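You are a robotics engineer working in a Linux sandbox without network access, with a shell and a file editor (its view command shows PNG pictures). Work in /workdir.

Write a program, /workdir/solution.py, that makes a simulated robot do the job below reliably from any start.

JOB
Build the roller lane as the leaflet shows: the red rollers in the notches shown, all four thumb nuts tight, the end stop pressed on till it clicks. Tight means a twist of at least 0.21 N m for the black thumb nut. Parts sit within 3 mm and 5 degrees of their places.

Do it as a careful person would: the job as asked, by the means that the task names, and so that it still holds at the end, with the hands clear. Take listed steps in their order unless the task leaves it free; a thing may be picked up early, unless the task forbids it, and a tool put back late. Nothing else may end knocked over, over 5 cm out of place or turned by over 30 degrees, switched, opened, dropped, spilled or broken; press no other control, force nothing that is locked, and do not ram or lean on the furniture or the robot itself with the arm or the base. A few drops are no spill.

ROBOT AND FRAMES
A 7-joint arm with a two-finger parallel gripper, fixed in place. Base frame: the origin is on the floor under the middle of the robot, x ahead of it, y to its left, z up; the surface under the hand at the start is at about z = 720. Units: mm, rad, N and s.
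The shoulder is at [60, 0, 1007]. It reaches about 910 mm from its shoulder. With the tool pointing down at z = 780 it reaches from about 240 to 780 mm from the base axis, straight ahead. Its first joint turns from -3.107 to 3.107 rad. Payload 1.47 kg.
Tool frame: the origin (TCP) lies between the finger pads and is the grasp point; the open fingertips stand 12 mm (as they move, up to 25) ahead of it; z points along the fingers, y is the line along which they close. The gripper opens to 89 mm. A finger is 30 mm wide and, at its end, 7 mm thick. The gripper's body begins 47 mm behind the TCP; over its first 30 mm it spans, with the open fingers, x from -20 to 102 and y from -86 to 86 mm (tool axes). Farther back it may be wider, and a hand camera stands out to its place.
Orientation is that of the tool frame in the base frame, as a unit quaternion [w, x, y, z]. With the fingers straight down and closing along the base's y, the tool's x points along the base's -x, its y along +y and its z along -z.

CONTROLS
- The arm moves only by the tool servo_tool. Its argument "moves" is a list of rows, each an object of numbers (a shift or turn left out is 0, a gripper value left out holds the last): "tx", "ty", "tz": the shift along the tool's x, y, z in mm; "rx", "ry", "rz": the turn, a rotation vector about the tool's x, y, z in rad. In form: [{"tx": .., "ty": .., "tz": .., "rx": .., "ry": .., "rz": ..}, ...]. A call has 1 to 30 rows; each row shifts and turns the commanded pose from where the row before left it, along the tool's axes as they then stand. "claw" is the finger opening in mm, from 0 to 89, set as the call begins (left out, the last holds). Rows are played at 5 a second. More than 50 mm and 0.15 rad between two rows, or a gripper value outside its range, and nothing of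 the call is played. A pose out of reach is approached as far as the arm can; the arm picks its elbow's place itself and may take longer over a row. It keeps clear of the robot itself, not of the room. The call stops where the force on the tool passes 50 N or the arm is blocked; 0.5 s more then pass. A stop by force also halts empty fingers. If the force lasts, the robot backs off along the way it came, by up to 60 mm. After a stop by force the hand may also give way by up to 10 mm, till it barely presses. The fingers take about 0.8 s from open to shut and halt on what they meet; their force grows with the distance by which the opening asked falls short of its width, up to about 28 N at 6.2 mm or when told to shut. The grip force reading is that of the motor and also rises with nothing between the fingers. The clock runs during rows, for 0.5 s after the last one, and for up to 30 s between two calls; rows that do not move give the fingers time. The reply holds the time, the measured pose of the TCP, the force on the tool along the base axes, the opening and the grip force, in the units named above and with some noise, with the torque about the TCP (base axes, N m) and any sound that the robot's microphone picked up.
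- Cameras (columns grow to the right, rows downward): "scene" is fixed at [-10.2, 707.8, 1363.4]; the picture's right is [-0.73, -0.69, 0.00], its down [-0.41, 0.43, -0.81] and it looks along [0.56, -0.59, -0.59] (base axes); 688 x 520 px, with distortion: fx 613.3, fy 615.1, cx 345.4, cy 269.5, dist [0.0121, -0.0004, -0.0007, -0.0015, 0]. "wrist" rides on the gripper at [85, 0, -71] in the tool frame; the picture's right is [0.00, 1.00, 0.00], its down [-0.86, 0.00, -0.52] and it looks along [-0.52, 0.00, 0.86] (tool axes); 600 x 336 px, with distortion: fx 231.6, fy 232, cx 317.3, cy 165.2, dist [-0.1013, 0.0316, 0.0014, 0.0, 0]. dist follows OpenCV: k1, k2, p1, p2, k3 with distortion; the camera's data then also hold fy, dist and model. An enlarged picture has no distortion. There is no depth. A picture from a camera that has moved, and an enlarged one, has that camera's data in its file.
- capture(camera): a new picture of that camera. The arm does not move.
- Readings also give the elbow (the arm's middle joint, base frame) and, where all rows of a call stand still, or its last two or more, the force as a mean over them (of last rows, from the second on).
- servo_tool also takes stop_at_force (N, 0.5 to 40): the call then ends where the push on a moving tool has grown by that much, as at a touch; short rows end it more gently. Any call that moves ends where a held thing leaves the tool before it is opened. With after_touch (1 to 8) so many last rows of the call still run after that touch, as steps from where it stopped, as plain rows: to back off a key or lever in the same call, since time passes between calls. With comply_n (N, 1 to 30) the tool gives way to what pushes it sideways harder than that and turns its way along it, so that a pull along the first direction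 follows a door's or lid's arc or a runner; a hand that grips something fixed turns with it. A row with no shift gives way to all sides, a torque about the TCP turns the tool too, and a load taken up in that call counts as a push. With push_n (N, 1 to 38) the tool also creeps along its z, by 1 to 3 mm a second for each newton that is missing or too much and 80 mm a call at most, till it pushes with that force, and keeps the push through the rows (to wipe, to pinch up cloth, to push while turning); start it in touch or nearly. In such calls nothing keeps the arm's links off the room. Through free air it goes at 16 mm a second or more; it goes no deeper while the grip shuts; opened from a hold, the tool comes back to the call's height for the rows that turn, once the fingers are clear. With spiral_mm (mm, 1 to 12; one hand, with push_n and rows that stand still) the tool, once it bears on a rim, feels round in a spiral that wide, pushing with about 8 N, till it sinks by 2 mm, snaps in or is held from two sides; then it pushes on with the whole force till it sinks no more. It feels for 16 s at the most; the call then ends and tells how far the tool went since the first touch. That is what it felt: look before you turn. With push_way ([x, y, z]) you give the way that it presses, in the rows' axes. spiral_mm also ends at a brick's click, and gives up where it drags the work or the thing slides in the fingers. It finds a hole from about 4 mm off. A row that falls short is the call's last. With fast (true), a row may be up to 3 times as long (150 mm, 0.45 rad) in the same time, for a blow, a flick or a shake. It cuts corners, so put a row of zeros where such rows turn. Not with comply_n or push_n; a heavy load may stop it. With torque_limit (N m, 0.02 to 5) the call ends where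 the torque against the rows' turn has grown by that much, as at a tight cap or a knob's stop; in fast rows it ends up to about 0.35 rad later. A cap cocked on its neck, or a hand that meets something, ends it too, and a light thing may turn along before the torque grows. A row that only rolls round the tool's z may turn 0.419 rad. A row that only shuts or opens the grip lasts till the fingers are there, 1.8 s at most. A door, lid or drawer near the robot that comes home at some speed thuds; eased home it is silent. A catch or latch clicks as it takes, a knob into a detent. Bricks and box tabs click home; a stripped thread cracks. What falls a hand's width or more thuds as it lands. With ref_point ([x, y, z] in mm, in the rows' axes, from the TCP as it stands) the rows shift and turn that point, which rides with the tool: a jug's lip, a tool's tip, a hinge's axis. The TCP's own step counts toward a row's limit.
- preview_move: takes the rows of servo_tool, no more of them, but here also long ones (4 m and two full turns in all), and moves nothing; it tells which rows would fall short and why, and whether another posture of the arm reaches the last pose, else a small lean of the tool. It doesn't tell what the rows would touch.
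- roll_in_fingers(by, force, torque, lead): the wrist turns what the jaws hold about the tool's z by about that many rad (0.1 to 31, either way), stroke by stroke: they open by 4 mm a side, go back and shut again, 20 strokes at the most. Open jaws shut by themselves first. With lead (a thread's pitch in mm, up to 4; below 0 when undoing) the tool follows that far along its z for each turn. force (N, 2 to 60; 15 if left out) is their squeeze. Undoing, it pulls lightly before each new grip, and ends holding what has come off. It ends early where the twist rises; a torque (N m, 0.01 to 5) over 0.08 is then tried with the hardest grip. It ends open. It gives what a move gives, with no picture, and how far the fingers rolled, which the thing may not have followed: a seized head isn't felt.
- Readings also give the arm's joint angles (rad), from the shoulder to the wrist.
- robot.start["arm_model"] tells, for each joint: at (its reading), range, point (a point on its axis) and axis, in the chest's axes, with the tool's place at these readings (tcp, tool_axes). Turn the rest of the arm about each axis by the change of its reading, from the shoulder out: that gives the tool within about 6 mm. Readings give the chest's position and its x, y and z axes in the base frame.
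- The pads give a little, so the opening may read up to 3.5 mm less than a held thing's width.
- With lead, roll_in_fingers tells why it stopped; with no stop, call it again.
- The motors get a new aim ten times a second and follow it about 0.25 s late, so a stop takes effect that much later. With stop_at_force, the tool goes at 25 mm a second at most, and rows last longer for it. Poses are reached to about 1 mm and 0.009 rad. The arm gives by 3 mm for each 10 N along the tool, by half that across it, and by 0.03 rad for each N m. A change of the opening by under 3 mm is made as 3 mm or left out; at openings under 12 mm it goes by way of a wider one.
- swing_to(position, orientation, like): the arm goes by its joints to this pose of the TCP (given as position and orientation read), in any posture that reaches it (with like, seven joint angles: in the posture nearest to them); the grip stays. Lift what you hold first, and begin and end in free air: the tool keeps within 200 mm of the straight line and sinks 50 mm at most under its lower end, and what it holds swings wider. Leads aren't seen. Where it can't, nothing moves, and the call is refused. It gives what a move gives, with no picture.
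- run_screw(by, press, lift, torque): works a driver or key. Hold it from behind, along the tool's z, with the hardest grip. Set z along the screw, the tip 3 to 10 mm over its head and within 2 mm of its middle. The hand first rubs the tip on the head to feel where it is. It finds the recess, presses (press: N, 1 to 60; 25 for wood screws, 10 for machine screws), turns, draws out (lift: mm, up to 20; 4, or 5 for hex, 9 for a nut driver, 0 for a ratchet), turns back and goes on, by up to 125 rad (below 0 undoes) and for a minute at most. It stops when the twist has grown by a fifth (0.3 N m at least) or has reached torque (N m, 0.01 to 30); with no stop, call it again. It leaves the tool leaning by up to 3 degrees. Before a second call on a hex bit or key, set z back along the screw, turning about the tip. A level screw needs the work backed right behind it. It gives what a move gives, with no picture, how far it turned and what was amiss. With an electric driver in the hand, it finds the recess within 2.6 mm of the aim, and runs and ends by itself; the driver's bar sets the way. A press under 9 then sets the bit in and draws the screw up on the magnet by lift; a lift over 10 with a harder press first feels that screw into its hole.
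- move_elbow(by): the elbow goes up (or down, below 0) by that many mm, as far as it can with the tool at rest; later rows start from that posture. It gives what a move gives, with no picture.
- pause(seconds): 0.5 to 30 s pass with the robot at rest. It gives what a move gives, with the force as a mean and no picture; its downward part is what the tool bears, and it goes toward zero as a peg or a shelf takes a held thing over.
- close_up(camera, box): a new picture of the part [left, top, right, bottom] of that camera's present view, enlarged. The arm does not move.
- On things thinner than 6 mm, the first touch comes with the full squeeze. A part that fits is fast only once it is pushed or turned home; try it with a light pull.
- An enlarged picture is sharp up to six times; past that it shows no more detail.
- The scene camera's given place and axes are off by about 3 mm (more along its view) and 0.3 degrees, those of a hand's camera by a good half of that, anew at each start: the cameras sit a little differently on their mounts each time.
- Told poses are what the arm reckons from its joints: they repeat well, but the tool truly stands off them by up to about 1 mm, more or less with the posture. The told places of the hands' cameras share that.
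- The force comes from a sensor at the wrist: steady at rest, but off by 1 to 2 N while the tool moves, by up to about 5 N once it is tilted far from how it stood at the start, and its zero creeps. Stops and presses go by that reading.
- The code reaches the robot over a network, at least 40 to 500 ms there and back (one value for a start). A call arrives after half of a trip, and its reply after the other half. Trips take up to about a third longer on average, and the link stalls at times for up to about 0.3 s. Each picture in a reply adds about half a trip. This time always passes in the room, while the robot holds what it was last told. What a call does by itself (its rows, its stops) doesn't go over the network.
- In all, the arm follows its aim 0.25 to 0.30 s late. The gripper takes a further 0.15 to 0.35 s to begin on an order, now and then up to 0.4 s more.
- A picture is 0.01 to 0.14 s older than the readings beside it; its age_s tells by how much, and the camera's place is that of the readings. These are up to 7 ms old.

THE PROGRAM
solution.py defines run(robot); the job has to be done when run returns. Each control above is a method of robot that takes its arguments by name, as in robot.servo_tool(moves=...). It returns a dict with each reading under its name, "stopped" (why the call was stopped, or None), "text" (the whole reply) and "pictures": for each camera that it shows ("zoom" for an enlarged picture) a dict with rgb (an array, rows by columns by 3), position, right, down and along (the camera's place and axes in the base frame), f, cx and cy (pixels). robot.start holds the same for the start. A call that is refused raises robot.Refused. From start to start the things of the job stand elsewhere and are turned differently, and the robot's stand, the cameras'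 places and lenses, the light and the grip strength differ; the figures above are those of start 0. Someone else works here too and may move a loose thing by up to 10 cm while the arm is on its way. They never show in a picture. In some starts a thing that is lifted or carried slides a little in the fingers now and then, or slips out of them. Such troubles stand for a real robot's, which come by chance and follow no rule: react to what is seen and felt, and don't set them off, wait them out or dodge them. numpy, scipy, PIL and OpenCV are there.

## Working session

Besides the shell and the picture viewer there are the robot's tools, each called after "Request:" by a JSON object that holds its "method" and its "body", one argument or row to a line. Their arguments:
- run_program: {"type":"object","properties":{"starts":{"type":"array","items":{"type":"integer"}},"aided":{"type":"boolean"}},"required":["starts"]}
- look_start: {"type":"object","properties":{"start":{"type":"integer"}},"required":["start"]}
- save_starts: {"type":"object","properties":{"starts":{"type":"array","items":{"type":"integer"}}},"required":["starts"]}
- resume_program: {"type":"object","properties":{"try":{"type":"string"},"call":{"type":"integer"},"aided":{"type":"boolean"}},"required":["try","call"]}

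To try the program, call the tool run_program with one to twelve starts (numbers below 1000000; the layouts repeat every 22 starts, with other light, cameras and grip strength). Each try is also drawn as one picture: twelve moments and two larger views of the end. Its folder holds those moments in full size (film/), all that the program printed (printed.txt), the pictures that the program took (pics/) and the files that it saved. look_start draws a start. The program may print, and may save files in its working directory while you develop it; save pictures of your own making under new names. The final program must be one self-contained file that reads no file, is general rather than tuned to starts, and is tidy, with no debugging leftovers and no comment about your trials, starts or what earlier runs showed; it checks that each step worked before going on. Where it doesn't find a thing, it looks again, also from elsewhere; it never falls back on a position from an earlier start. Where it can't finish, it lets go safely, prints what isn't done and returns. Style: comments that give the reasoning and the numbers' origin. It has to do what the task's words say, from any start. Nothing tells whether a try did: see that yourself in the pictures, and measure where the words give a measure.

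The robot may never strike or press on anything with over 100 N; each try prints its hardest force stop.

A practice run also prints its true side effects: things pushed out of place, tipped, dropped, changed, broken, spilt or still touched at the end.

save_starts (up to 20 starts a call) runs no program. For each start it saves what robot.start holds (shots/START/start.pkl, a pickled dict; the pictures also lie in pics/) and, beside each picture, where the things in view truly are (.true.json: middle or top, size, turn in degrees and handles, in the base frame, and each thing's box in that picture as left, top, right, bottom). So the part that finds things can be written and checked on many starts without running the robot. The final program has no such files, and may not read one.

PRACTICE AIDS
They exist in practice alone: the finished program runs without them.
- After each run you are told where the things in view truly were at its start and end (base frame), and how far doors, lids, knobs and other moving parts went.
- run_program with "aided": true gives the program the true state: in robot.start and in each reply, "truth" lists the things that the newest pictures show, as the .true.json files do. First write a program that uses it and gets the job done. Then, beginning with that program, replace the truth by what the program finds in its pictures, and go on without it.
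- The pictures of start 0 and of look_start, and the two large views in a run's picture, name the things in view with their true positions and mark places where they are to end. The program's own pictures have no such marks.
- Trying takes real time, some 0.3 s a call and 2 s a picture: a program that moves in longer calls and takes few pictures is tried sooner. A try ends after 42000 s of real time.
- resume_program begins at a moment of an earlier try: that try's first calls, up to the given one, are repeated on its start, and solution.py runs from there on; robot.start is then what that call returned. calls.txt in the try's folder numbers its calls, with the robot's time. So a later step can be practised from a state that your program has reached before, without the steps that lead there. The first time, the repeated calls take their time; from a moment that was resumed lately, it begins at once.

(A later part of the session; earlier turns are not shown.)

View /workdir/runs/045_start100/film.png

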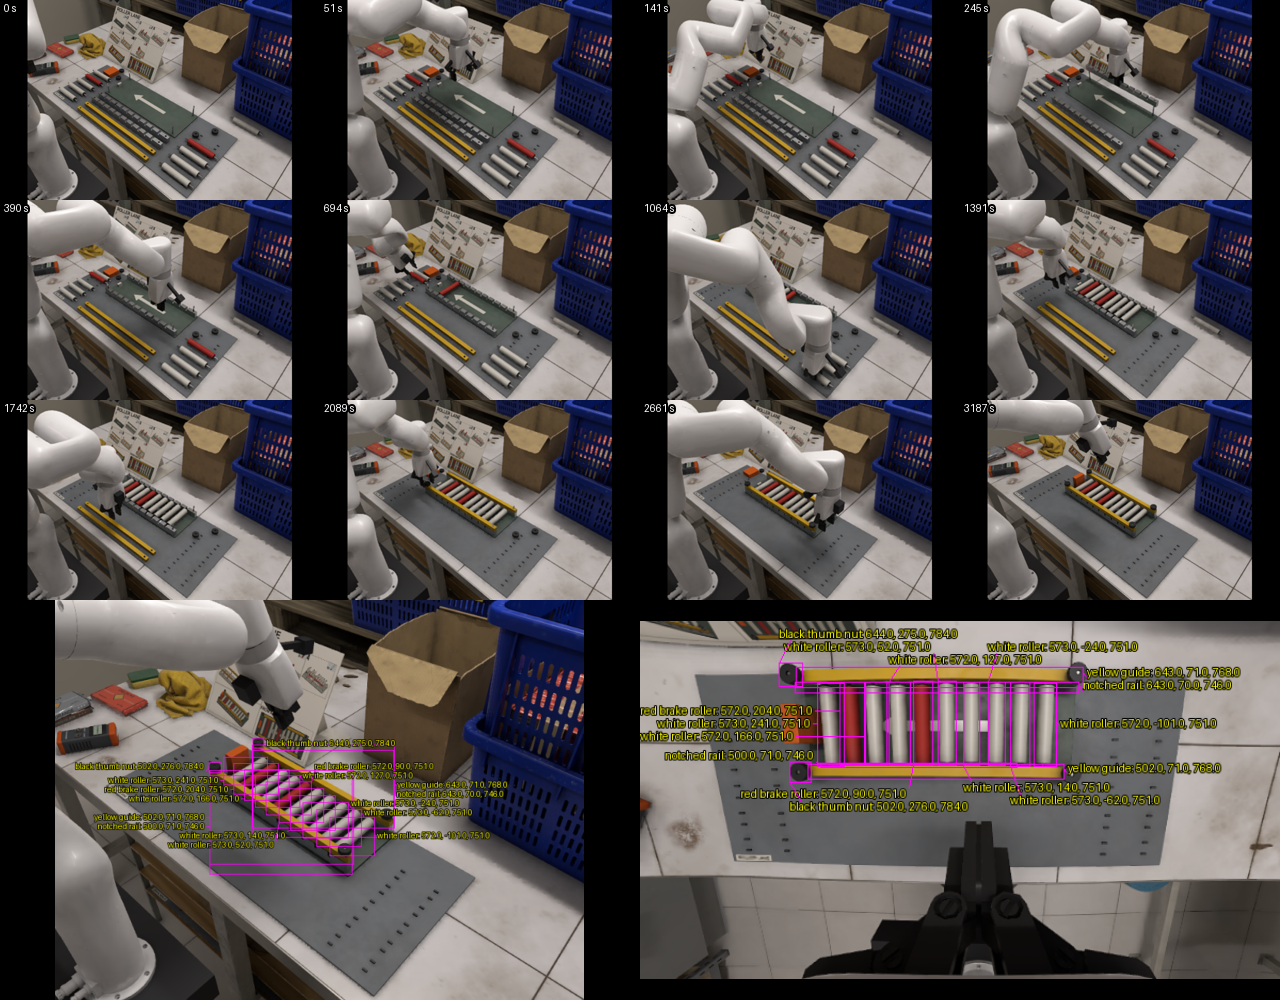

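View /workdir/v/ends_a.png

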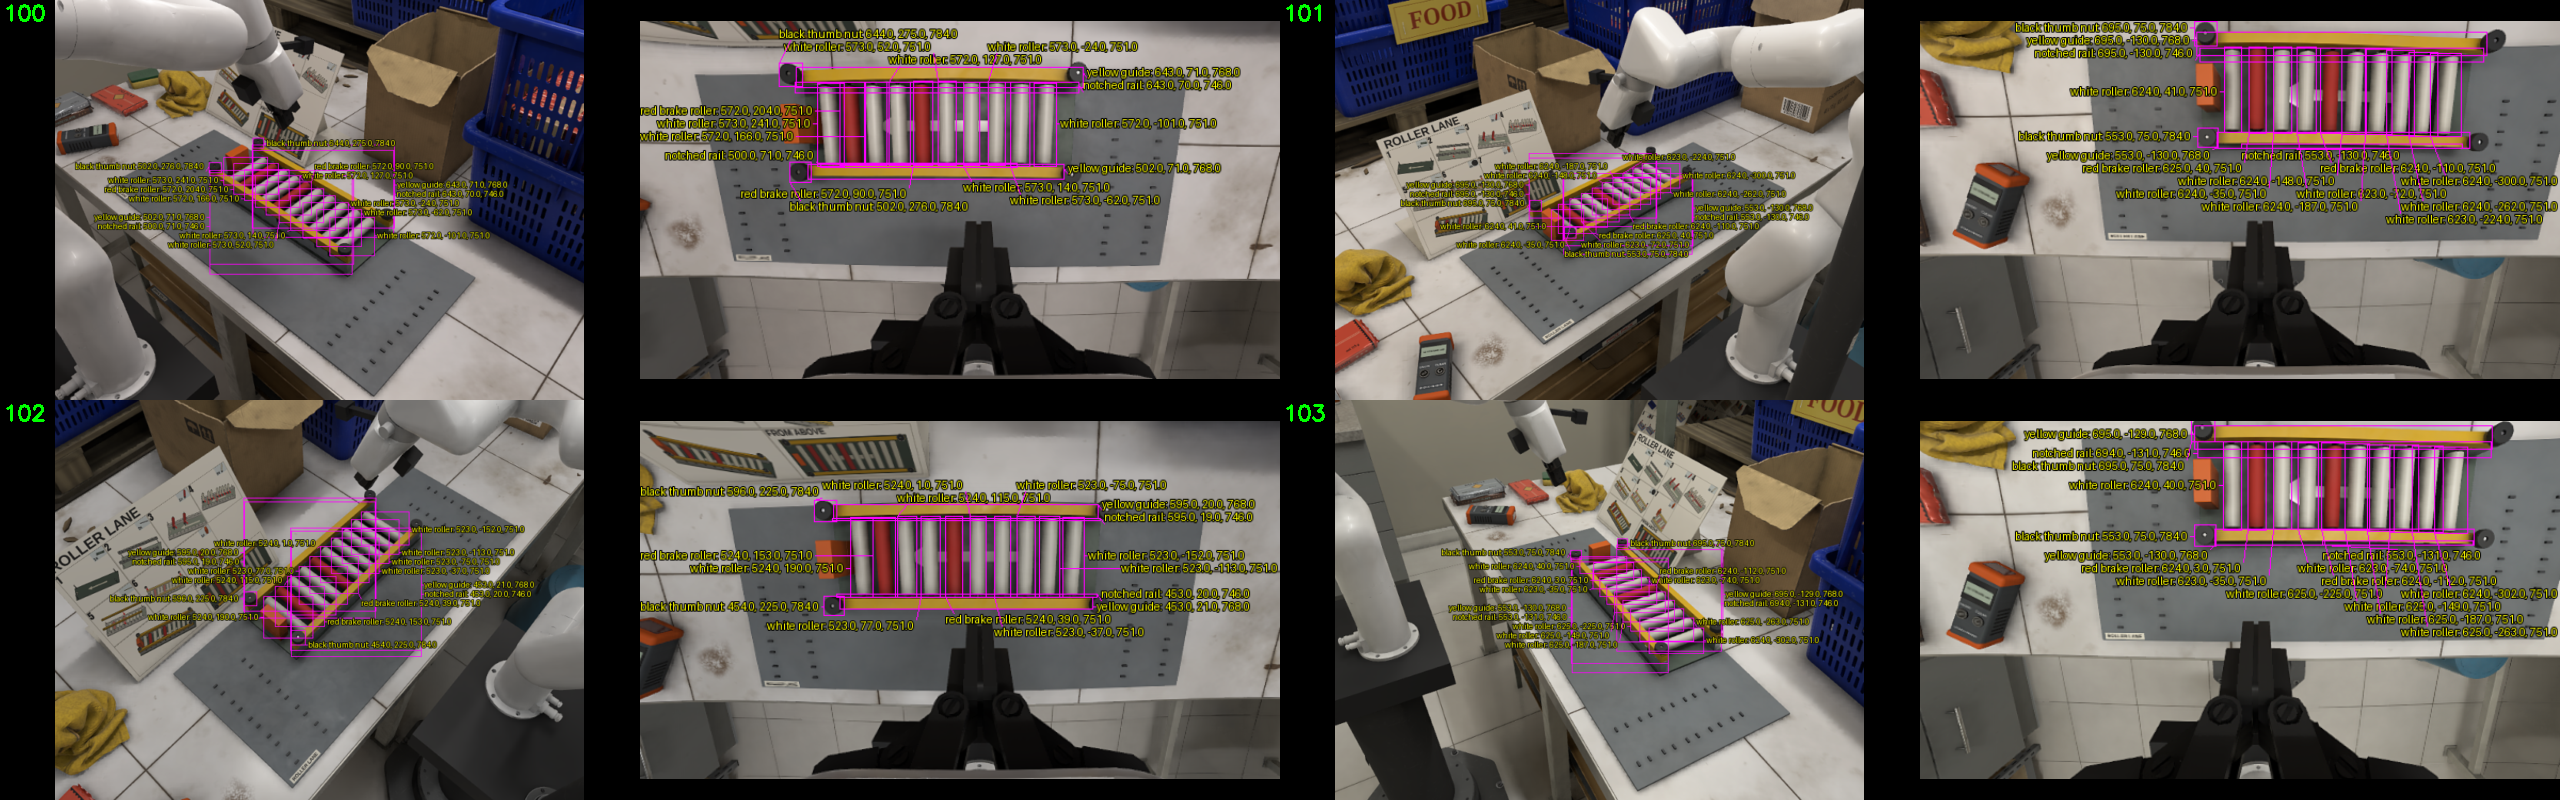

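View /workdir/v/ends_b.png

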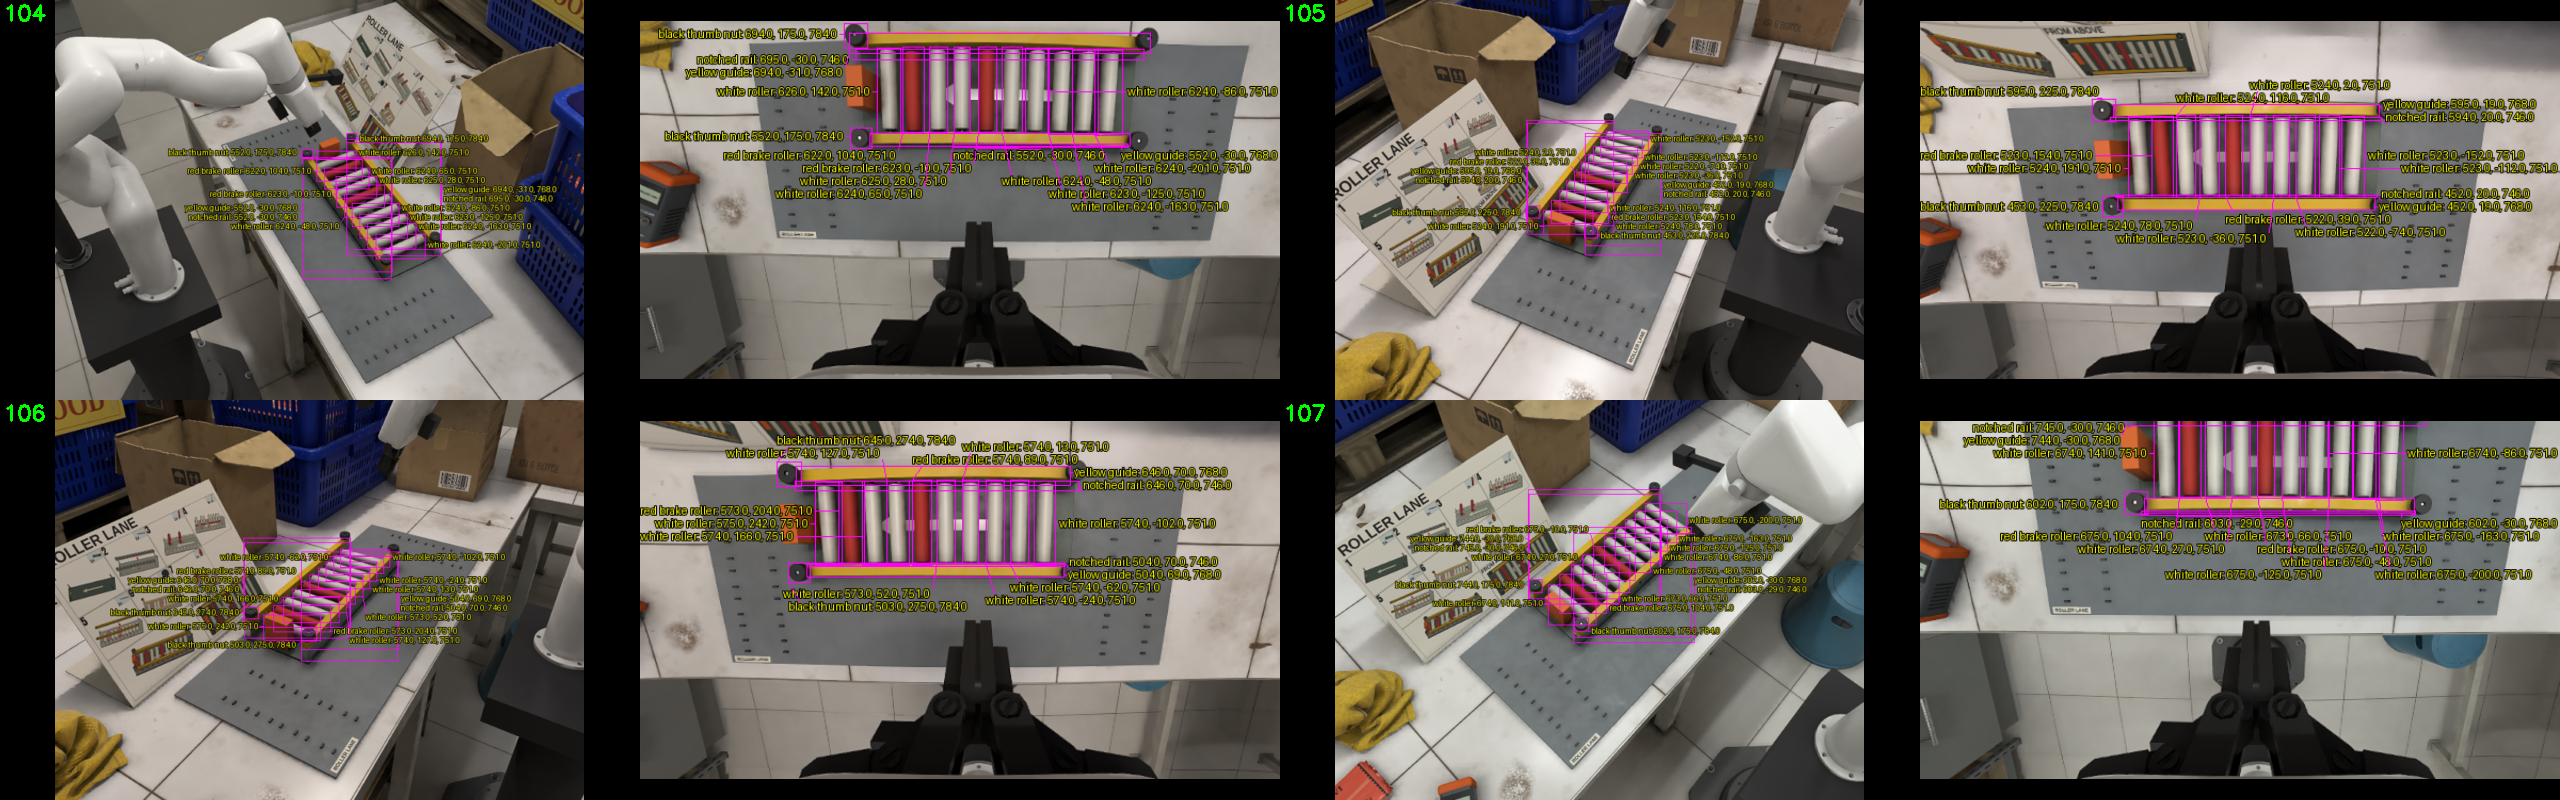

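View /workdir/v/ends_c.png

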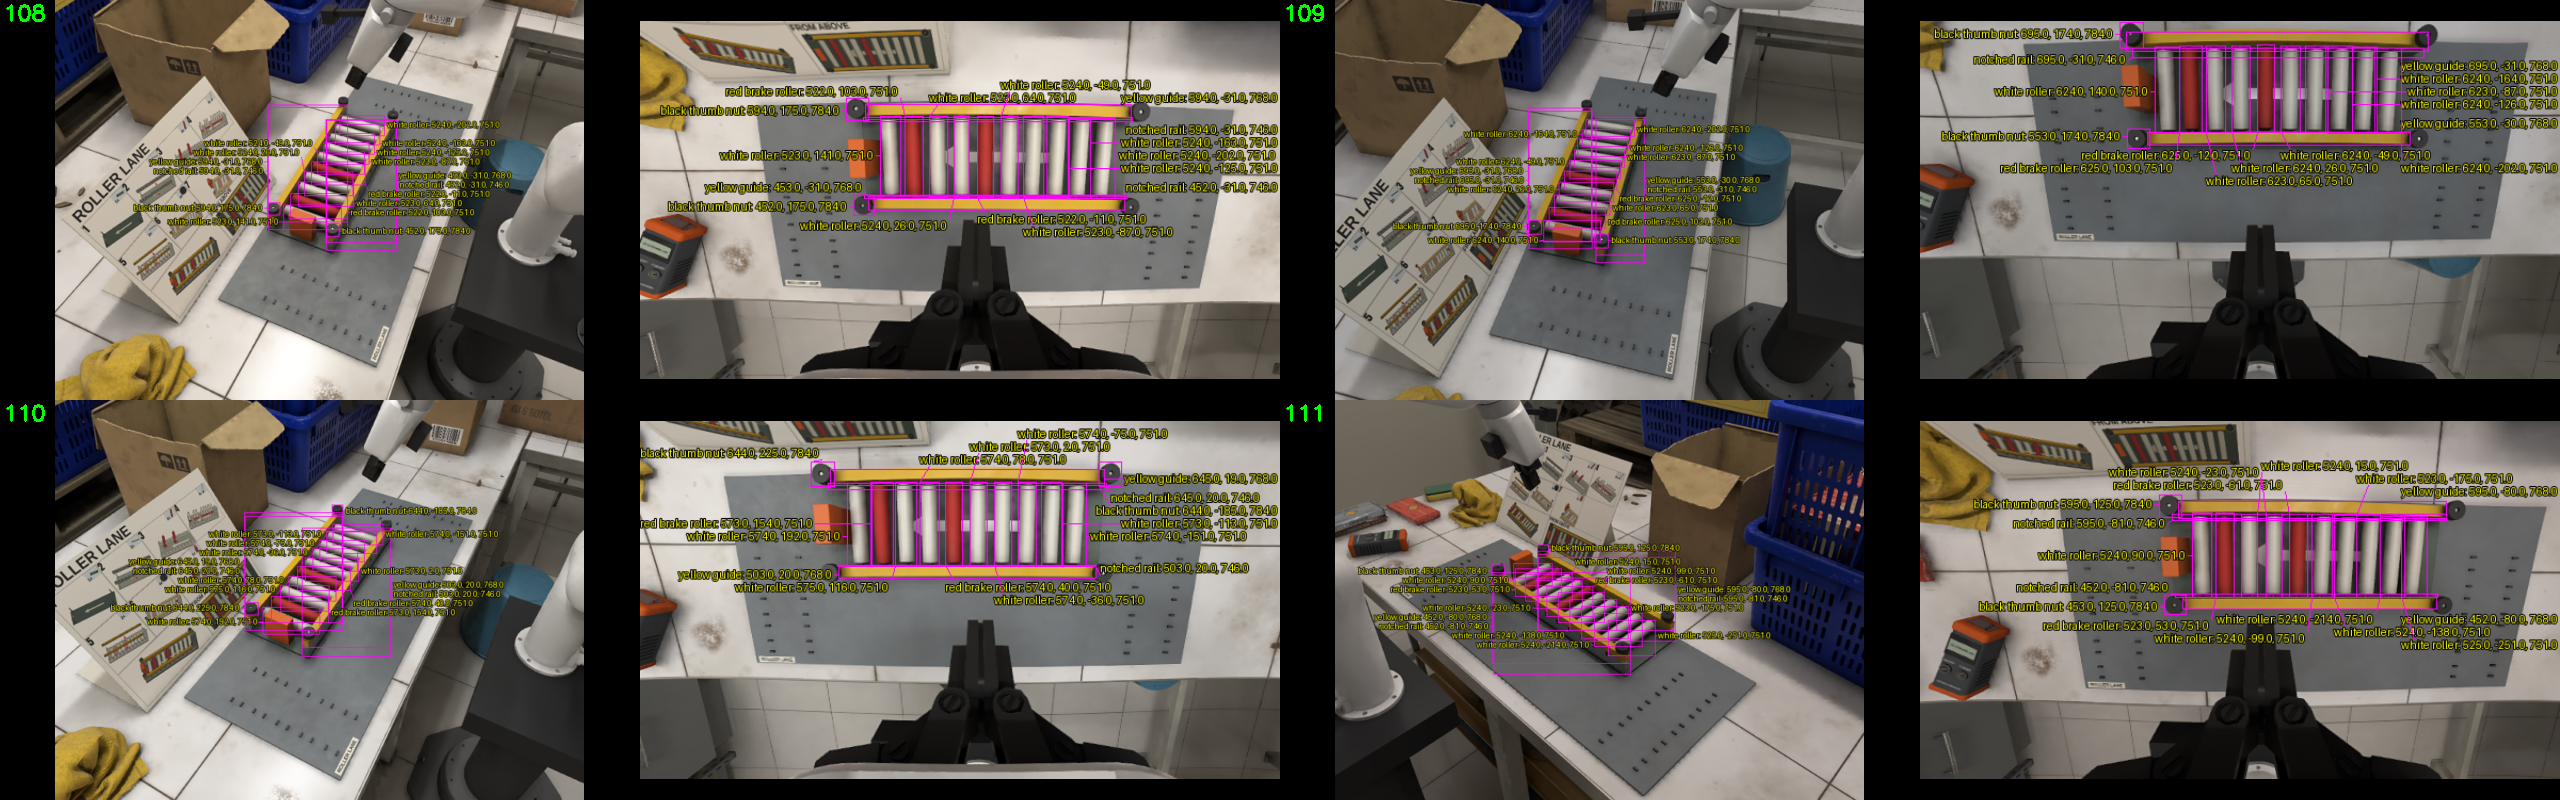

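```bash
cd /workdir && wc -l src/*.py && cat src/70_build.py
```

```text
   222 src/10_head.py
   366 src/20_view.py
   217 src/30_find.py
    58 src/35_leaflet.py
   235 src/40_arm.py
   204 src/50_plan.py
   246 src/60_job.py
   570 src/70_build.py
  2118 total


# ---------------------------------------------------------------------------------------------
# Building
# ---------------------------------------------------------------------------------------------
# The quality that a part has at the least in a close-up.
SURE = {'rail': 0.75, 'guide': 0.75, 'stop': 0.7, 'white': 0.55, 'red': 0.55, 'nut': 0.72}
# How far a part may be off in the fingers. The flat pads fix its place across them and two of
# its turns. A guide shows nothing by which to tell its place along itself.
IN_HAND = {'rail': (3, 0.7, 2, 0.01, 0.03, 0.002), 'guide': (0.01, 0.7, 2, 0.01, 0.03, 0.002),
           'white': (5, 0.7, 2, 1e-4, 0.08, 0.02), 'red': (5, 0.7, 2, 1e-4, 0.08, 0.02),
           'nut': (0.5, 2, 2, 0.04, 0.04, 1e-4), 'stop': (2, 2, 2, 0.05, 0.05, 0.05)}
# How far over its seat a part first meets the lane: at the studs' tops, the rails' or the tab's.
ENTRY = {'rail': STUD_TOP, 'guide': STUD_TOP - 28, 'white': 12.0, 'red': 12.0,
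         'nut': STUD_TOP - 44 - THREAD, 'stop': 2 * TAB_HALF[2]}
# How closely it is lined up there, in mm and rad. A bar's holes leave 1 mm round studs that are
# 410 mm apart, while the notches' chamfers lead a roller in.
PRECISION = {'rail': (0.35, 0.0015), 'guide': (0.35, 0.0015), 'white': (0.9, 0.02),
             'red': (0.9, 0.02), 'nut': (0.4, 0.02), 'stop': (0.4, 0.02)}
ATTEMPTS = 10
TIGHT = 0.3         # N m: the task's 0.21 with a margin for the error of the wrist's reading


def roller_seat(x):
    return pose((x, 0, AXLE_Z), turn(0, 0, np.pi / 2))


def offset(part, goal):
    """How far a part is from a goal: in mm, and in rad about the axes that tell."""
    miss = inverse(goal) @ part.pose
    axes = {'nut': [2], 'white': [0], 'red': [0]}.get(part.kind, [0, 2])
    return (np.linalg.norm(miss[:3, 3]),
            max(np.arccos(min(1, miss[2, 2] if axis == 2 else abs(miss[0, 0]))) for axis in axes))


class Builder(Workplace):
    """Puts the parts into the lane. Seats are poses in the lane's frame."""

    def __init__(self, robot):
        super().__init__(robot)
        self.origin = None          # where the held part lay
        self.width = 0.0            # and the width by which it is held
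        self.at_seat = False        # whether a part may have been left on the present seat
        self.failed = []            # the tool's poses for grips that did not work

    def inspect(self, part):
        """Takes a close look at a loose part. Gives it with its exact pose, and the views."""
        views = self.close_views(part)
        seen = best_fit(views, ways_to_lie(part), ROUGH[part.kind], (7, 5, 3, 2, 1.5, 1))
        self.loose = [other for other in self.loose if other is not part]
        if (min(support([view], seen) for view in views) < 0.8 * SURE[part.kind]
                or not has_colour(views, seen)):
            self.refuted.append(part)
            if part.quality > SURE[part.kind] + 0.1:    # it was plain to see, so it has been moved
                raise Setback('it is not where it was seen')
            return None, views
        if part.kind == 'stop':
            seen = self.right_way_up(seen)
        if part.kind == 'nut' and abs(seen.pose[2, 2]) > np.cos(0.13):
            # So small a tilt is the pictures' error: a nut rests flat, or tipped onto its rim.
            flat = turn_onto(seen.pose[:3, 2], UP * np.sign(seen.pose[2, 2])) @ seen.pose[:3, :3]
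            seen = fit(views, seen.at(pose(seen.middle, flat)), (2, 2, 2, 1e-4, 1e-4, 1e-4),
                       (1.5, 1, 1))
        self.loose.append(seen)
        return seen, views

    def right_way_up(self, stop):
        """Sets the end stop's z to point away from its socket, which shows as a dark hollow."""
        if stop.pose[:3, 2] @ (UP - 0.5 * unit(stop.middle * (1, 1, 0))) < 0:
            stop = stop.at(stop.pose @ turned(np.pi, 0, 0))     # z now points up, or at the robot
        end, axis = stop.pose @ pose((0, 0, HALF['stop'][2])), stop.pose[:3, 2]
        yaw = self.yaw_along(stop.pose[:3, 1])
        view = self.look(end[:3, 3], 200, yaw, slant=-axis * (1, 1, 0), points=stop.corners(5))
        hollow, rim = (
            np.median(view.colours(carry(end, [(x, y, 0) for x in (-3, 0, 3) for y in ys]))[:, 0])
            for ys in ((-7, 0, 7), (-22, -18, 18, 22)))
        return stop.at(stop.pose @ turned(np.pi * (abs(np.log(hollow / rim)) > 0.2), 0, 0))

    def pick(self, part, views, goals):
        """Picks a part up by a grip with which it can be set down at one of the goals."""
        arm, failed = self.arm, self.failed
        flat_nut = part.kind == 'nut' and abs(part.pose[2, 2]) > 0.999
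        firm = (0.4,) * 3 + (0.001 if flat_nut else 0.4,) * 3
        for _ in range(3):
            grip = plan_grip(arm, self.room(), part, goals, failed)
            if not grip:
                raise Setback('the hand has no room to grip it')
            _, tool, opening, self.width = grip
            self.failed = failed + [tool]
            self.travel(backed(tool, APPROACH), opening)
            view = arm.view(part.corners(10))       # it may have been moved meanwhile
            seen = fit(views + [view], part, np.multiply(ROUGH[part.kind], firm), (2.5, 1.5, 1))
            if support([view], seen) < 0.3:
                raise Setback('it is no longer where it was')
            tool = seen.pose @ inverse(part.pose) @ tool
            moved = np.abs(seen.corners() - part.corners()).max()
            self.loose[self.loose.index(part)] = part = seen
            if moved < 2.5:
                break
        arm.move(backed(tool, APPROACH - 5), rest=0)
        left = arm.feel(tool, 5.0, step=4.0)
        if left > 4:
            arm.move(backed(arm.aim, APPROACH - left))
            raise Setback('the fingers met something')
        if arm.reply['stopped']:        # they touch the table: do not scrape along it
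            arm.move(raised(arm.aim, 1.0))
        arm.grip(0)
        if abs(arm.opening - self.width + 1) > 3.5:     # the pads give by up to 3.5 mm
            self.let_go(opening)
            raise Setback('the fingers missed it')
        # Closing has squared the part up between the pads.
        hold = inverse(arm.tool) @ part.pose
        closing = (inverse(part.pose) @ tool)[:3, 1]
        squaring = turn_onto(hold[:3, :3] @ closing, np.array([0, 1.0, 0]))
        hold = pose(hold[:3, 3] * (1, 0, 1), squaring @ hold[:3, :3])
        self.loose.remove(part)
        self.held, self.origin, arm.holding = part.at(hold), part.pose, True
        arm.move(raised(arm.aim, 8), raised(arm.aim, LIFT), step=12.0)
        self.failed = failed

    def let_go(self, opening):
        arm, self.held = self.arm, None
        arm.grip(opening)
        # A hand that leans toward the robot may not reach all the way back.
        ways = (backed(arm.aim, distance) for distance in (APPROACH, 45, 30))
        ways = (way for way in ways if arm.reaches(way, 0.5, roll=False))
        arm.move(next(ways, backed(arm.aim, 20)), step=20.0)

    def measure_hold(self):
        """Measures how the part sits in the fingers, where it may have slid. Gives the view."""
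        held = self.held.at(self.arm.tool @ self.held.pose)
        view = self.arm.view(held.corners(8))
        held, slack = held.at(view.tool @ self.held.pose), IN_HAND[held.kind]
        seen = fit([view], held, slack, (3, 2, 1.5, 1, 1))
        if seen.quality < 1.2 * SURE[held.kind]:
            slid = [held.at(view.tool @ pose((x, 0, z), turn(0, tilt, 0)) @ self.held.pose)
                    for x in ((0,) if held.kind == 'guide' else (0, -5, 5))
                    for z in (0, 4) for tilt in (0, -0.12, 0.12)]
            other = best_fit([view], slid, np.multiply(slack, (1.5, 1, 1.5, 1, 2, 1)),
                             (6, 4, 3, 2, 1.5, 1, 1))
            seen = other if other.quality > seen.quality + 0.05 else seen
        if seen.quality < 0.7 * SURE[held.kind]:
            raise Setback('it does not sit in the fingers as it should')
        miss = inverse(held.pose) @ seen.pose
        if held.kind == 'guide' and abs(miss[2, 3]) < 4.5 and abs(miss[2, 0]) < 0.025:
            # A dark fringe makes a guide look wider, and so nearer and tilted, by that much.
            seen.pose = held.pose @ pose((0, miss[1, 3], 0), turn(0, 0, heading(miss[:3, 0])))
        self.held = seen.at(inverse(view.tool) @ seen.pose)
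        return view

    def release_for(self, goals):
        release = plan_release(self.arm, self.room(), self.held, self.width, goals, self.arm.aim)
        if not release:
            raise Setback('the hand has no room to set it down')
        return release[1:]

    def touch_down(self, goals):
        """Lowers the held part onto the table at one of the goals. Gives the opening to let go."""
        tool, opening = self.release_for(goals)
        self.travel(raised(tool, 40))
        self.arm.feel(raised(tool, -4), 4.0, step=3.0)
        return opening

    def set_down(self, goals):
        """Lays the held part on the table at one of the goals, and gives it as it lies."""
        opening = self.touch_down(goals)
        self.loose.append(self.held.at(self.arm.tool @ self.held.pose))
        self.let_go(opening)
        return self.loose[-1]

    def fetch(self, kind, seat):
        """Picks up the handiest part of a kind, if need be after laying it down another way."""
        room, goals = self.room(), [self.lane.pose @ seat]

        def difficulty(part):
            others = room.without(part).points
            crowding = 30 - np.clip(part.gap_to(others[others[:, 2] > TABLE + 8]).min(), 0, 30)
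            in_the_way = room.floor(part.middle) > self.lane.middle[2] - 1      # on the lane
            return (crowding / 100 - part.quality - in_the_way
                    + np.linalg.norm(part.middle - goals[0][:3, 3]) / 2000)

        sure, doubtful = ([part for part in parts if part.kind == kind]
                          for parts in (self.loose, self.doubtful))
        awkward = None
        for part in sorted(sure, key=difficulty) + doubtful[:5]:
            for _ in range(4):      # turning a part right over takes two stops on the way
                part, views = self.inspect(part)
                if not part:
                    break
                if plan_grip(self.arm, self.room(), part, goals):
                    return self.pick(part, views, goals)
                if part.fallen and self.tip_over(part, views):
                    raise Setback('it had fallen over')
                places = self.stopover(part, goals)
                if not places:
                    awkward = part
                    break
                self.pick(part, views, places)
                part = self.set_down(places)
        if not awkward:
            raise Setback('none is to be seen')
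        neighbours = [part for part in self.loose if part is not awkward]
        if not self.drag_clear(awkward) and neighbours:
            self.put_aside(min(neighbours, key=lambda part: awkward.gap_to(part.surface()).min()))
        raise Setback('the hand had no room to grip it')

    def put_aside(self, part):
        """Moves a part that is in the way to a free spot, if that can be done."""
        part, views = self.inspect(part)
        places = part and self.stopover(part, next(self.free_places(part, UP), [part.pose]))
        if places:
            self.pick(part, views, places)
            self.set_down(places)

    def free_places(self, part, up, gap=18):
        """For each free spot on the table, a part's poses there with its axis `up` pointing up."""
        room, height = self.room().without(part), np.abs(up) @ HALF[part.kind]
        # Before the lane and beside it, but not on the chocks between which the rollers lay.
        spots = [(0, 85), (-330, -120), (330, -120)]
        spots += [(0, y) for y in (135, 60, 110, 35, 72, 122, 97, 47)]
        if part.kind not in BARS:   # while the mat is still full, also on the table beside it
            spots += itertools.product((-110, 110, -200, 200), (85, 135, 40))
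            spots += [(390, -130), (-390, -130), (-485, 90), (-485, 0), (485, 0)]
        for x, y in spots:
            middle = carry(self.mat.pose, (x, y, 0))
            middle[2] = room.floor(middle) + height
            places = [pose(middle, turn(0, 0, yaw) @ turn_onto(up, UP))
                      for yaw in np.radians(range(0, 360, 30))]
            places = [place for place in places if part.at(place).gap_to(room.points).min() > gap
                      and np.ptp(room.floor(part.at(place).corners())) == 0]
            if places:
                yield places

    def stopover(self, part, goals):
        """Free places to which a part can be moved now, and from which it can go on; or [].

        A nut that lay on its head is held by a corner of the pads. To stand it on its rim, the
        pads' other corner has to stay clear of the mat, so it is let go a few mm above that."""
        arm, room = self.arm, self.room()
        if part.fallen or not plan_grip(arm, room, part, [raised(part.pose, 4)]):
            return []
        ups = np.eye(3)[::-1] if part.kind in ('nut', 'stop') else [UP]
        upright = next(self.free_places(part, UP), goals)
        for onward, drop, up in itertools.product((goals, upright), (0, 4, 7), ups):
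            for places in itertools.islice(self.free_places(part, up), 4):
                if plan_grip(arm, room, part, [raised(place, drop) for place in places]):
                    places = [raised(place, drop) for place in places
                              if plan_grip(arm, room.without(part), part.at(place), onward)]
                    if places and plan_grip(arm, room, part, places):
                        return places
        return []

    def tip_over(self, part, views):
        """Turns a fallen bar by a quarter toward upright. False if there is no room for that.

        It can be rolled onto an edge by 41 degrees before a finger meets the mat, but a rail
        balances only at 60, and falls back between jaws that open at rest. So they open while
        the hand draws it along: the mat holds its edge back and the upper finger tips it."""
        arm, room, lying = self.arm, self.room(), np.round(part.pose[2, :3]) * (0, 1, 1)
        up = np.cos(0.72) * lying + np.sin(0.72) * (UP if lying[1] else np.array([0, 1.0, 0]))
        others, ways = room.without(part).points, []
        for place in itertools.chain(*self.free_places(part, unit(up), 8)):
            draw = 30 * unit(place[:3, :3] @ lying * (1, 1, 0))
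            ends = [place, shifted(place, draw)]
            gap = min(20, *(part.at(end).gap_to(others).min() for end in ends))
            grips = [gap > 8 and plan_grip(arm, room, part, [end]) for end in ends]
            if all(grips):
< truncated lines 277-283 >
...     pressed = raised(arm.aim, -1.5)
            arm.move(pressed, shifted(pressed, draw), step=10.0, claw=self.width + 4.5)
            self.let_go(self.width + 10)
        return bool(ways)

    def drag_clear(self, part):
        """Drags a part away from its neighbours, the shut fingertips on its top; or gives False."""
        arm, room = self.arm, self.room().without(part)
        heights = part.surface()[:, 2]
        others = room.points[room.points[:, 2] > heights.min() + 3]
        top = part.middle * (1, 1, 0) + UP * heights.max()
        across = heading(part.pose[:3, 0]) + np.pi / 2
        step = 180 if part.kind in BARS + ROLLERS else 30

        def gap(way):
            moved = part.at(shifted(part.pose, 14 * way))
            return min(moved.gap_to(others).min(), fence(self.mat, moved.corners()) - 30)

        way = max((turn(0, 0, across + angle)[:, 0] for angle in np.radians(range(0, 360, step))),
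                  key=gap)
        # Upright, the tips' long side lies along the way; else the hand leans ahead on their edge.
        stances = [(0, flip) for flip in (0, np.pi)]
        stances += [(lean, side * np.pi / 2) for lean in (0.35, 0.6, 0.85) for side in (1, -1)]
        for (lean, spin), ahead in itertools.product(stances, (-7, 0, 5, 10)):
            axes = tool_axes(self.yaw_along(way) + spin, lean * np.cross(UP, way))
            edge = tip_reach(0) * axes[:, 2] + 7 * turn(lean * np.cross(UP, way)) @ way * bool(lean)
            tool = pose(top + ahead * way - edge, axes)
            ends = [shifted(tool, way * along - 4 * UP) for along in (0, 28)]
            if arm.reaches(tool) and min(room.way_in(end, SHUT, 1) for end in ends) > 1:
                self.travel(backed(tool, 35), SHUT)
                arm.feel(raised(tool, -4), 3.0)
                pressed = raised(arm.aim, -3)       # about 5 N
                arm.move(pressed, shifted(pressed, 28 * way), step=4.0)
                arm.move(backed(arm.aim, APPROACH), step=20.0)
                return True
        return False

    def insert(self, seat):
        """Lowers the held part onto its seat and lets go of it."""
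        arm, kind = self.arm, self.held.kind
        hover = ENTRY[kind] + 25
        for attempt in range(4):
            if attempt:
                self.measure_lane()
            self.travel(raised(self.release_for([self.lane.pose @ seat])[0], hover))
            self.measure_hold()
            self.check_lane(seat)
            tool, opening = self.release_for([self.lane.pose @ seat])
            self.travel(raised(tool, hover))
            if arm.feel(raised(tool, ENTRY[kind] + 6), 6.0, step=4.0) > 4:
                raise Setback('something is in its way')
            arm.settle(raised(tool, ENTRY[kind] + 4), *PRECISION[kind])
            self.at_seat, arm.snapped = True, False
            if self.lower(tool):
                return self.let_go(opening)
            arm.move(raised(tool, hover), step=10.0)
        raise Setback('it does not go in')

    def check_lane(self, seat):
        """Makes sure from where the hand is that the lane still stands where it was measured."""
        view = self.arm.view()
        view.hide(carry(view.tool, self.held.corners(1.0)))
        seen = fit([view], self.lane, slides(2, 0.005), (4, 2.5, 1.5, 1))
        if seen.quality < 0.35 or np.linalg.norm((seen.pose - self.lane.pose) @ seat[:, 3]) > 1.2:
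            self.measure_lane()

    def lower(self, tool):
        """Feels the held part down to its seat. False if it is caught on the way."""
        arm, kind = self.arm, self.held.kind
        if kind in BARS:
            # A bar that rests on one stud hardly pushes back, but it pries at the wrist.
            _, before = arm.load()
            if arm.feel(raised(tool, ENTRY[kind] - 5), 4.0, step=1.5) > 2:
                return False
            if np.linalg.norm(arm.load()[1] - before) > 0.15:
                return False
        # Once they are half way on, a bar or nut stays on its studs and the end stop on its tab.
        enough = {'nut': 5.0, 'stop': 11.0, 'rail': 6.0, 'guide': 6.0}.get(kind, 2.0)
        arm.feel(raised(tool, -2), 4.0, step=3.0 if kind in BARS else 1.5)
        if arm.tool[2, 3] - tool[2, 3] > enough:
            if kind in ('nut', 'stop'):
                arm.find_hole(6.0)
            else:
                arm.feel(raised(tool, -2), 7.0, step=1.5)
        return arm.tool[2, 3] - tool[2, 3] <= enough

    def seen_on_seat(self, kind, seat, views, play=0.0):
        """The part on a seat within the task's 3 mm and 5 degrees, or `play` higher; or None."""
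        goal = self.lane.pose @ seat
        roll, spin = (1e-4 if is_round else 0.02 for is_round in (kind in ROLLERS, kind == 'nut'))
        starts = [Part(kind, raised(goal, up)) for up in np.arange(0, play + 1, 3)]
        seen = best_fit(views, starts, (1.5, 1.5, 1.5, roll, 0.02, spin), (3, 2, 1.5, 1))
        distance, angle = offset(seen, raised(goal, np.clip(seen.middle[2] - goal[2, 3], 0, play)))
        if (seen.quality > SURE[kind] + 0.03 and distance < 3 and angle < np.radians(5)
                and has_colour(views, seen)):
            return seen
        return None

    def confirm(self, kind, seat):
        """Measures the lane anew, and notes the part as built if it sits on its seat."""
        if kind not in ROLLERS:     # those are too light a touch to move the plate
            self.lane.built.append(Part(kind, seat))
            try:
                views = self.measure_lane()
            finally:
                self.lane.built.pop()
        if kind not in BARS:
            views = self.close_views(Part(kind, self.lane.pose @ seat))
        seen = self.seen_on_seat(kind, seat, views)
        if not seen:
            raise Setback('it does not sit in its place')
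        self.lane.built.append(seen.at(inverse(self.lane.pose) @ seen.pose))

    def over_nut(self, middle):
        """The tool's pose for turning a nut that is to end with its middle at a point.

        With their tips 8 mm over the guide, the fingers hold the head all the way down. At the
        end of its reach the hand leans a little, which the pads take up as they turn."""
        outward = unit(np.cross(middle - self.arm.shoulder, UP))
        for lean in np.arange(0, 0.15, 0.02):
            axes = tool_axes(np.pi + heading(middle), lean * outward)
            tool = pose(middle + 4 * UP - (tip_reach(28) - 4) * axes[:, 2], axes)
            if self.arm.reaches(raised(tool, 34), 0.3):
                return tool
        raise Setback('its stud is out of reach')

    def tighten(self, seat):
        """Screws down the nut that sits on the stud over a seat."""
        arm, stud = self.arm, carry(self.lane.pose, seat[:3, 3])
        tool = self.over_nut(stud)
        self.travel(raised(tool, 34), 42)
        arm.settle(raised(tool, 20), 0.4)
        if arm.feel(tool, 5.0) > 3:
            raise Setback('the fingers met something')
        tight = False
        for _ in range(8):      # a call rolls about 17 rad, and the thread takes 38
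            # The nut is tight once a fresh grip meets the twist at once, or slips just short of it.
            reply = arm.roll(1.0 if tight else 31.0, TIGHT)
            slip = re.search(r'about ([\d.]+) N m', str(reply['stopped']))
            again = tight
            tight = 'torque' in str(reply['stopped']) or bool(slip and float(slip[1]) > 0.8 * TIGHT)
            if tight and again and abs(reply['fingers rolled']) < 0.5:
                return arm.move(raised(arm.aim, APPROACH), step=20.0)
            if arm.opening < 30:
                raise Setback('the fingers missed it')
            arm.move(tool)      # the hand wanders by a millimetre or two in each call
        raise Setback('it does not come tight')

    def press(self, seat):
        """Presses the end stop home with the shut fingers."""
        arm = self.arm
        top = carry(self.lane.pose @ seat, (0, 0, HALF['stop'][2]))
        tool = pose(top + UP * tip_reach(0), tool_axes(self.yaw_along(self.lane.pose[:3, 0])))
        if not arm.snapped:
            self.travel(raised(tool, 35), SHUT)
            arm.move(raised(tool, 14), step=12.0)
            zero = arm.load()[0]
            if arm.feel(raised(tool, -8), 3.0) > 3:
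                arm.bear_down(zero, 43.0)       # a push fit takes up to 35 N; the arm stops at 50
            arm.move(raised(arm.aim, APPROACH), step=20.0)
        if not arm.snapped:
            raise Setback('it does not click')

    def slide(self, roller, shift):
        """Shifts a seated roller along its axis. The fingertips go just past its widest."""
        arm, width = self.arm, 2 * HALF[roller.kind][1]
        tool = pose(roller.middle + UP * (tip_reach(width) - 1),
                    tool_axes(self.yaw_along(roller.pose[:3, 0])))
        self.travel(raised(tool, 40), width + 6)
        arm.settle(raised(tool, 20), 0.6)
        if arm.feel(tool, 4.0) > 3:
            raise Setback('the fingers met something')
        arm.grip(0)
        arm.move(shifted(arm.aim, shift * roller.pose[:3, 0]))
        self.let_go(width + 6)

    def centre_rollers(self):
        """Slides back the rollers that have crept along their axes as the nuts shook the plate."""
        self.measure_lane()
        yaw = self.yaw_along(self.lane.pose[:3, 0])
        for notches in (NOTCHES[:3], NOTCHES[3:7], NOTCHES[7:]):
            seats = [Part('white', self.lane.pose @ roller_seat(x)) for x in notches]
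            frame = np.vstack([seat.corners(6) for seat in seats])
            for limit in (1.2, 1.5, 2.0, 2.5):      # the task allows 3 mm
                view = self.look(frame.mean(axis=0), 220, yaw, off=0.25, points=frame)
                seen = [fit([view], seat, (4, 1, 0.5, 1e-4, 0.003, 0.01), (5, 3, 2, 1, 1))
                        for seat in seats]
                if min(roller.quality for roller in seen) < 0.7 * SURE['white']:
                    raise Setback('a roller is not to be seen in its notch')
                shifts = [(seat.middle - roller.middle) @ seat.pose[:3, 0]
                          for seat, roller in zip(seats, seen)]
                if np.abs(shifts).max() < limit:
                    break
                for roller, shift in zip(seen, shifts):
                    if abs(shift) >= limit:
                        self.slide(roller, shift)
            else:
                raise Setback('a roller stays off centre')

    def install(self, kind, seat):
        loose_seat = raised(seat, THREAD) if kind == 'nut' else seat
        seated = None
        if self.at_seat:            # a nut or the end stop may stand there, not yet home
            views = self.close_views(Part(kind, self.lane.pose @ seat))
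            seated = self.seen_on_seat(kind, seat, views, play=12.0 * (kind in ('nut', 'stop')))
        if seated:                  # it went in at an earlier attempt
            self.loose = [part for part in self.loose if seated.gap_to(part.middle) > 8]
        else:
            self.at_seat = False
            self.fetch(kind, loose_seat)
            self.insert(loose_seat)
        if kind == 'nut':
            self.tighten(seat)
        elif kind == 'stop':
            self.press(seat)
        self.confirm(kind, seat)
        self.at_seat = False

    def empty_hand(self):
        """Lays a held part back where it was or on a free spot, and raises the hand."""
        arm = self.arm
        arm.follow(arm.path(arm.aim, self.over(arm.aim), 12.0))
        if self.held and arm.holding:
            places = [self.origin] + next(self.free_places(self.held, UP), [])
            # If it has slid so deep that the fingers meet the table first, it drops a little.
            for drop in (0, 5, 12):
                goals = [raised(place, drop) for place in places]
                if plan_release(arm, self.room(), self.held, self.width, goals, arm.aim):
                    break
            self.set_down(goals)
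        self.held = None
        self.straighten()

    def recover(self):
        """After a setback: empties the hand and looks at everything anew."""
        self.empty_hand()
        self.measure_lane()
        self.survey()

    def prepare(self):
        """Finds the plate and the parts, and reads the leaflet. Gives its steps as (kind, seat)."""
        self.find_lane()
        views = self.overlook()
        reds = self.read_leaflet(views)
        if not reds:
            self.suppose_leaflet(views)
        self.calibrate()
        self.mat = fit(views, Part('mat', self.lane.pose @ pose((0, MAT_Y, -PLATE))),
                       slides(8, 0.02), (8, 5, 3, 2))
        self.survey(views)
        if not reds:
            for stop in [part for part in self.loose if part.kind == 'stop']:
                self.put_aside(stop)
            raise Setback('the end stop was in front of the leaflet')
        rail, guide, nut = 2 * HALF['rail'][2], 2 * HALF['guide'][2], 2 * HALF['nut'][2]
        sides = (-STUD_Y, STUD_Y)
        notches = reds + [notch for notch in range(len(NOTCHES)) if notch not in reds]
        return ([('rail', pose((0, y, rail / 2))) for y in sides]
                + [('red' if notch in reds else 'white', roller_seat(NOTCHES[notch]))
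                   for notch in notches]
                + [('guide', pose((0, y, rail + guide / 2))) for y in sides]
                + [('nut', pose((x, y, rail + guide + nut / 2))) for x, y in STUDS]
                + [('stop', pose((TAB_X, 0, HALF['stop'][2])))])

    def persist(self, name, action, recover=None):
        """Tries an action until it works, and gives its result. Raises GivenUp if it never does."""
        for attempt in range(ATTEMPTS):
            try:
                if attempt and recover:
                    recover()
                return action()
            # A picture that shows too little can also leave the arithmetic without an answer.
            except (Setback, self.arm.robot.Refused,
                    ValueError, LookupError, ArithmeticError, cv2.error) as setback:
                print('%s: %s' % (name, setback))
        raise GivenUp(name)


def run(robot):
    builder = Builder(robot)
    steps = []
    try:
        steps = builder.persist('getting ready', builder.prepare, builder.empty_hand)
        while steps:
            kind, seat = steps[0]
            if kind == 'stop':      # it will leave the fingers no room at the first roller
                builder.persist('centring the rollers', builder.centre_rollers, builder.recover)
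            builder.persist(NAMES[kind], lambda: builder.install(kind, seat), builder.recover)
            steps.pop(0)
        print('The lane is built.')
    except GivenUp as step:
        print('Gave up at: %s. Not built: %s.'
              % (step, ', '.join(NAMES[kind] for kind, _ in steps) or 'anything'))
    try:
        builder.persist('clearing the hand', builder.empty_hand)
    except GivenUp:
        print('The hand could not be drawn clear.')
```

```bash
cd /workdir && cmp runs/045_start111/solution.py solution.py && echo same; head -5 runs/045_start101/calls.txt; for s in $(seq 100 111); do echo -n "$s: "; grep -c roll_in_fingers runs/045_start$s/calls.txt; done
```

```text
same
1 4.0 s swing_to
2 4.1 s capture
3 5.2 s servo_tool
4 6.1 s servo_tool
5 8.6 s servo_tool
100: 13
101: 16
102: 15
103: 15
104: 18
105: 15
106: 17
107: 14
108: 14
109: 16
110: 15
111: 14
```

```bash
cd /workdir && grep -n -B3 -A3 "snapped" src/40_arm.py
```

```text
24-    def __init__(self, robot):
25-        self.robot = robot
26-        start, model = robot.start, robot.start['arm_model']
27:        self.snapped = False            # whether something has been heard to click home
28-        self.note(start)
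29-        chest, points = np.array(start['chest position']), np.array(model['point'])
30-        tool = pose(chest + model['tcp'],
--
46-        self.reply = reply
47-        self.tool = pose(reply['position'], Rotation.from_quat([x, y, z, w]).as_matrix())
48-        self.opening = reply['opening']
49:        self.snapped |= bool(re.search('snap|click', str(reply.get('heard'))))
50-        return reply
51-
52-    def posture(self, where):
--
160-        jam a push fit. So each step leads inward, and yields to what side force is left."""
161-        inward = unit((self.shoulder - self.aim[:3, 3]) * (1, 1, 0))
162-        way, force = [self.aim], np.zeros(3)
163:        while not self.snapped and force[2] < most and len(way) < 35:       # about 2 N a step
164-            way.append(shifted(self.aim, 0.15 * force * (1, 1, 0) + 1.5 * (0.4 * inward - UP)))
165-            if not self.follow(way[-1:], rest=3):
166-                break
```

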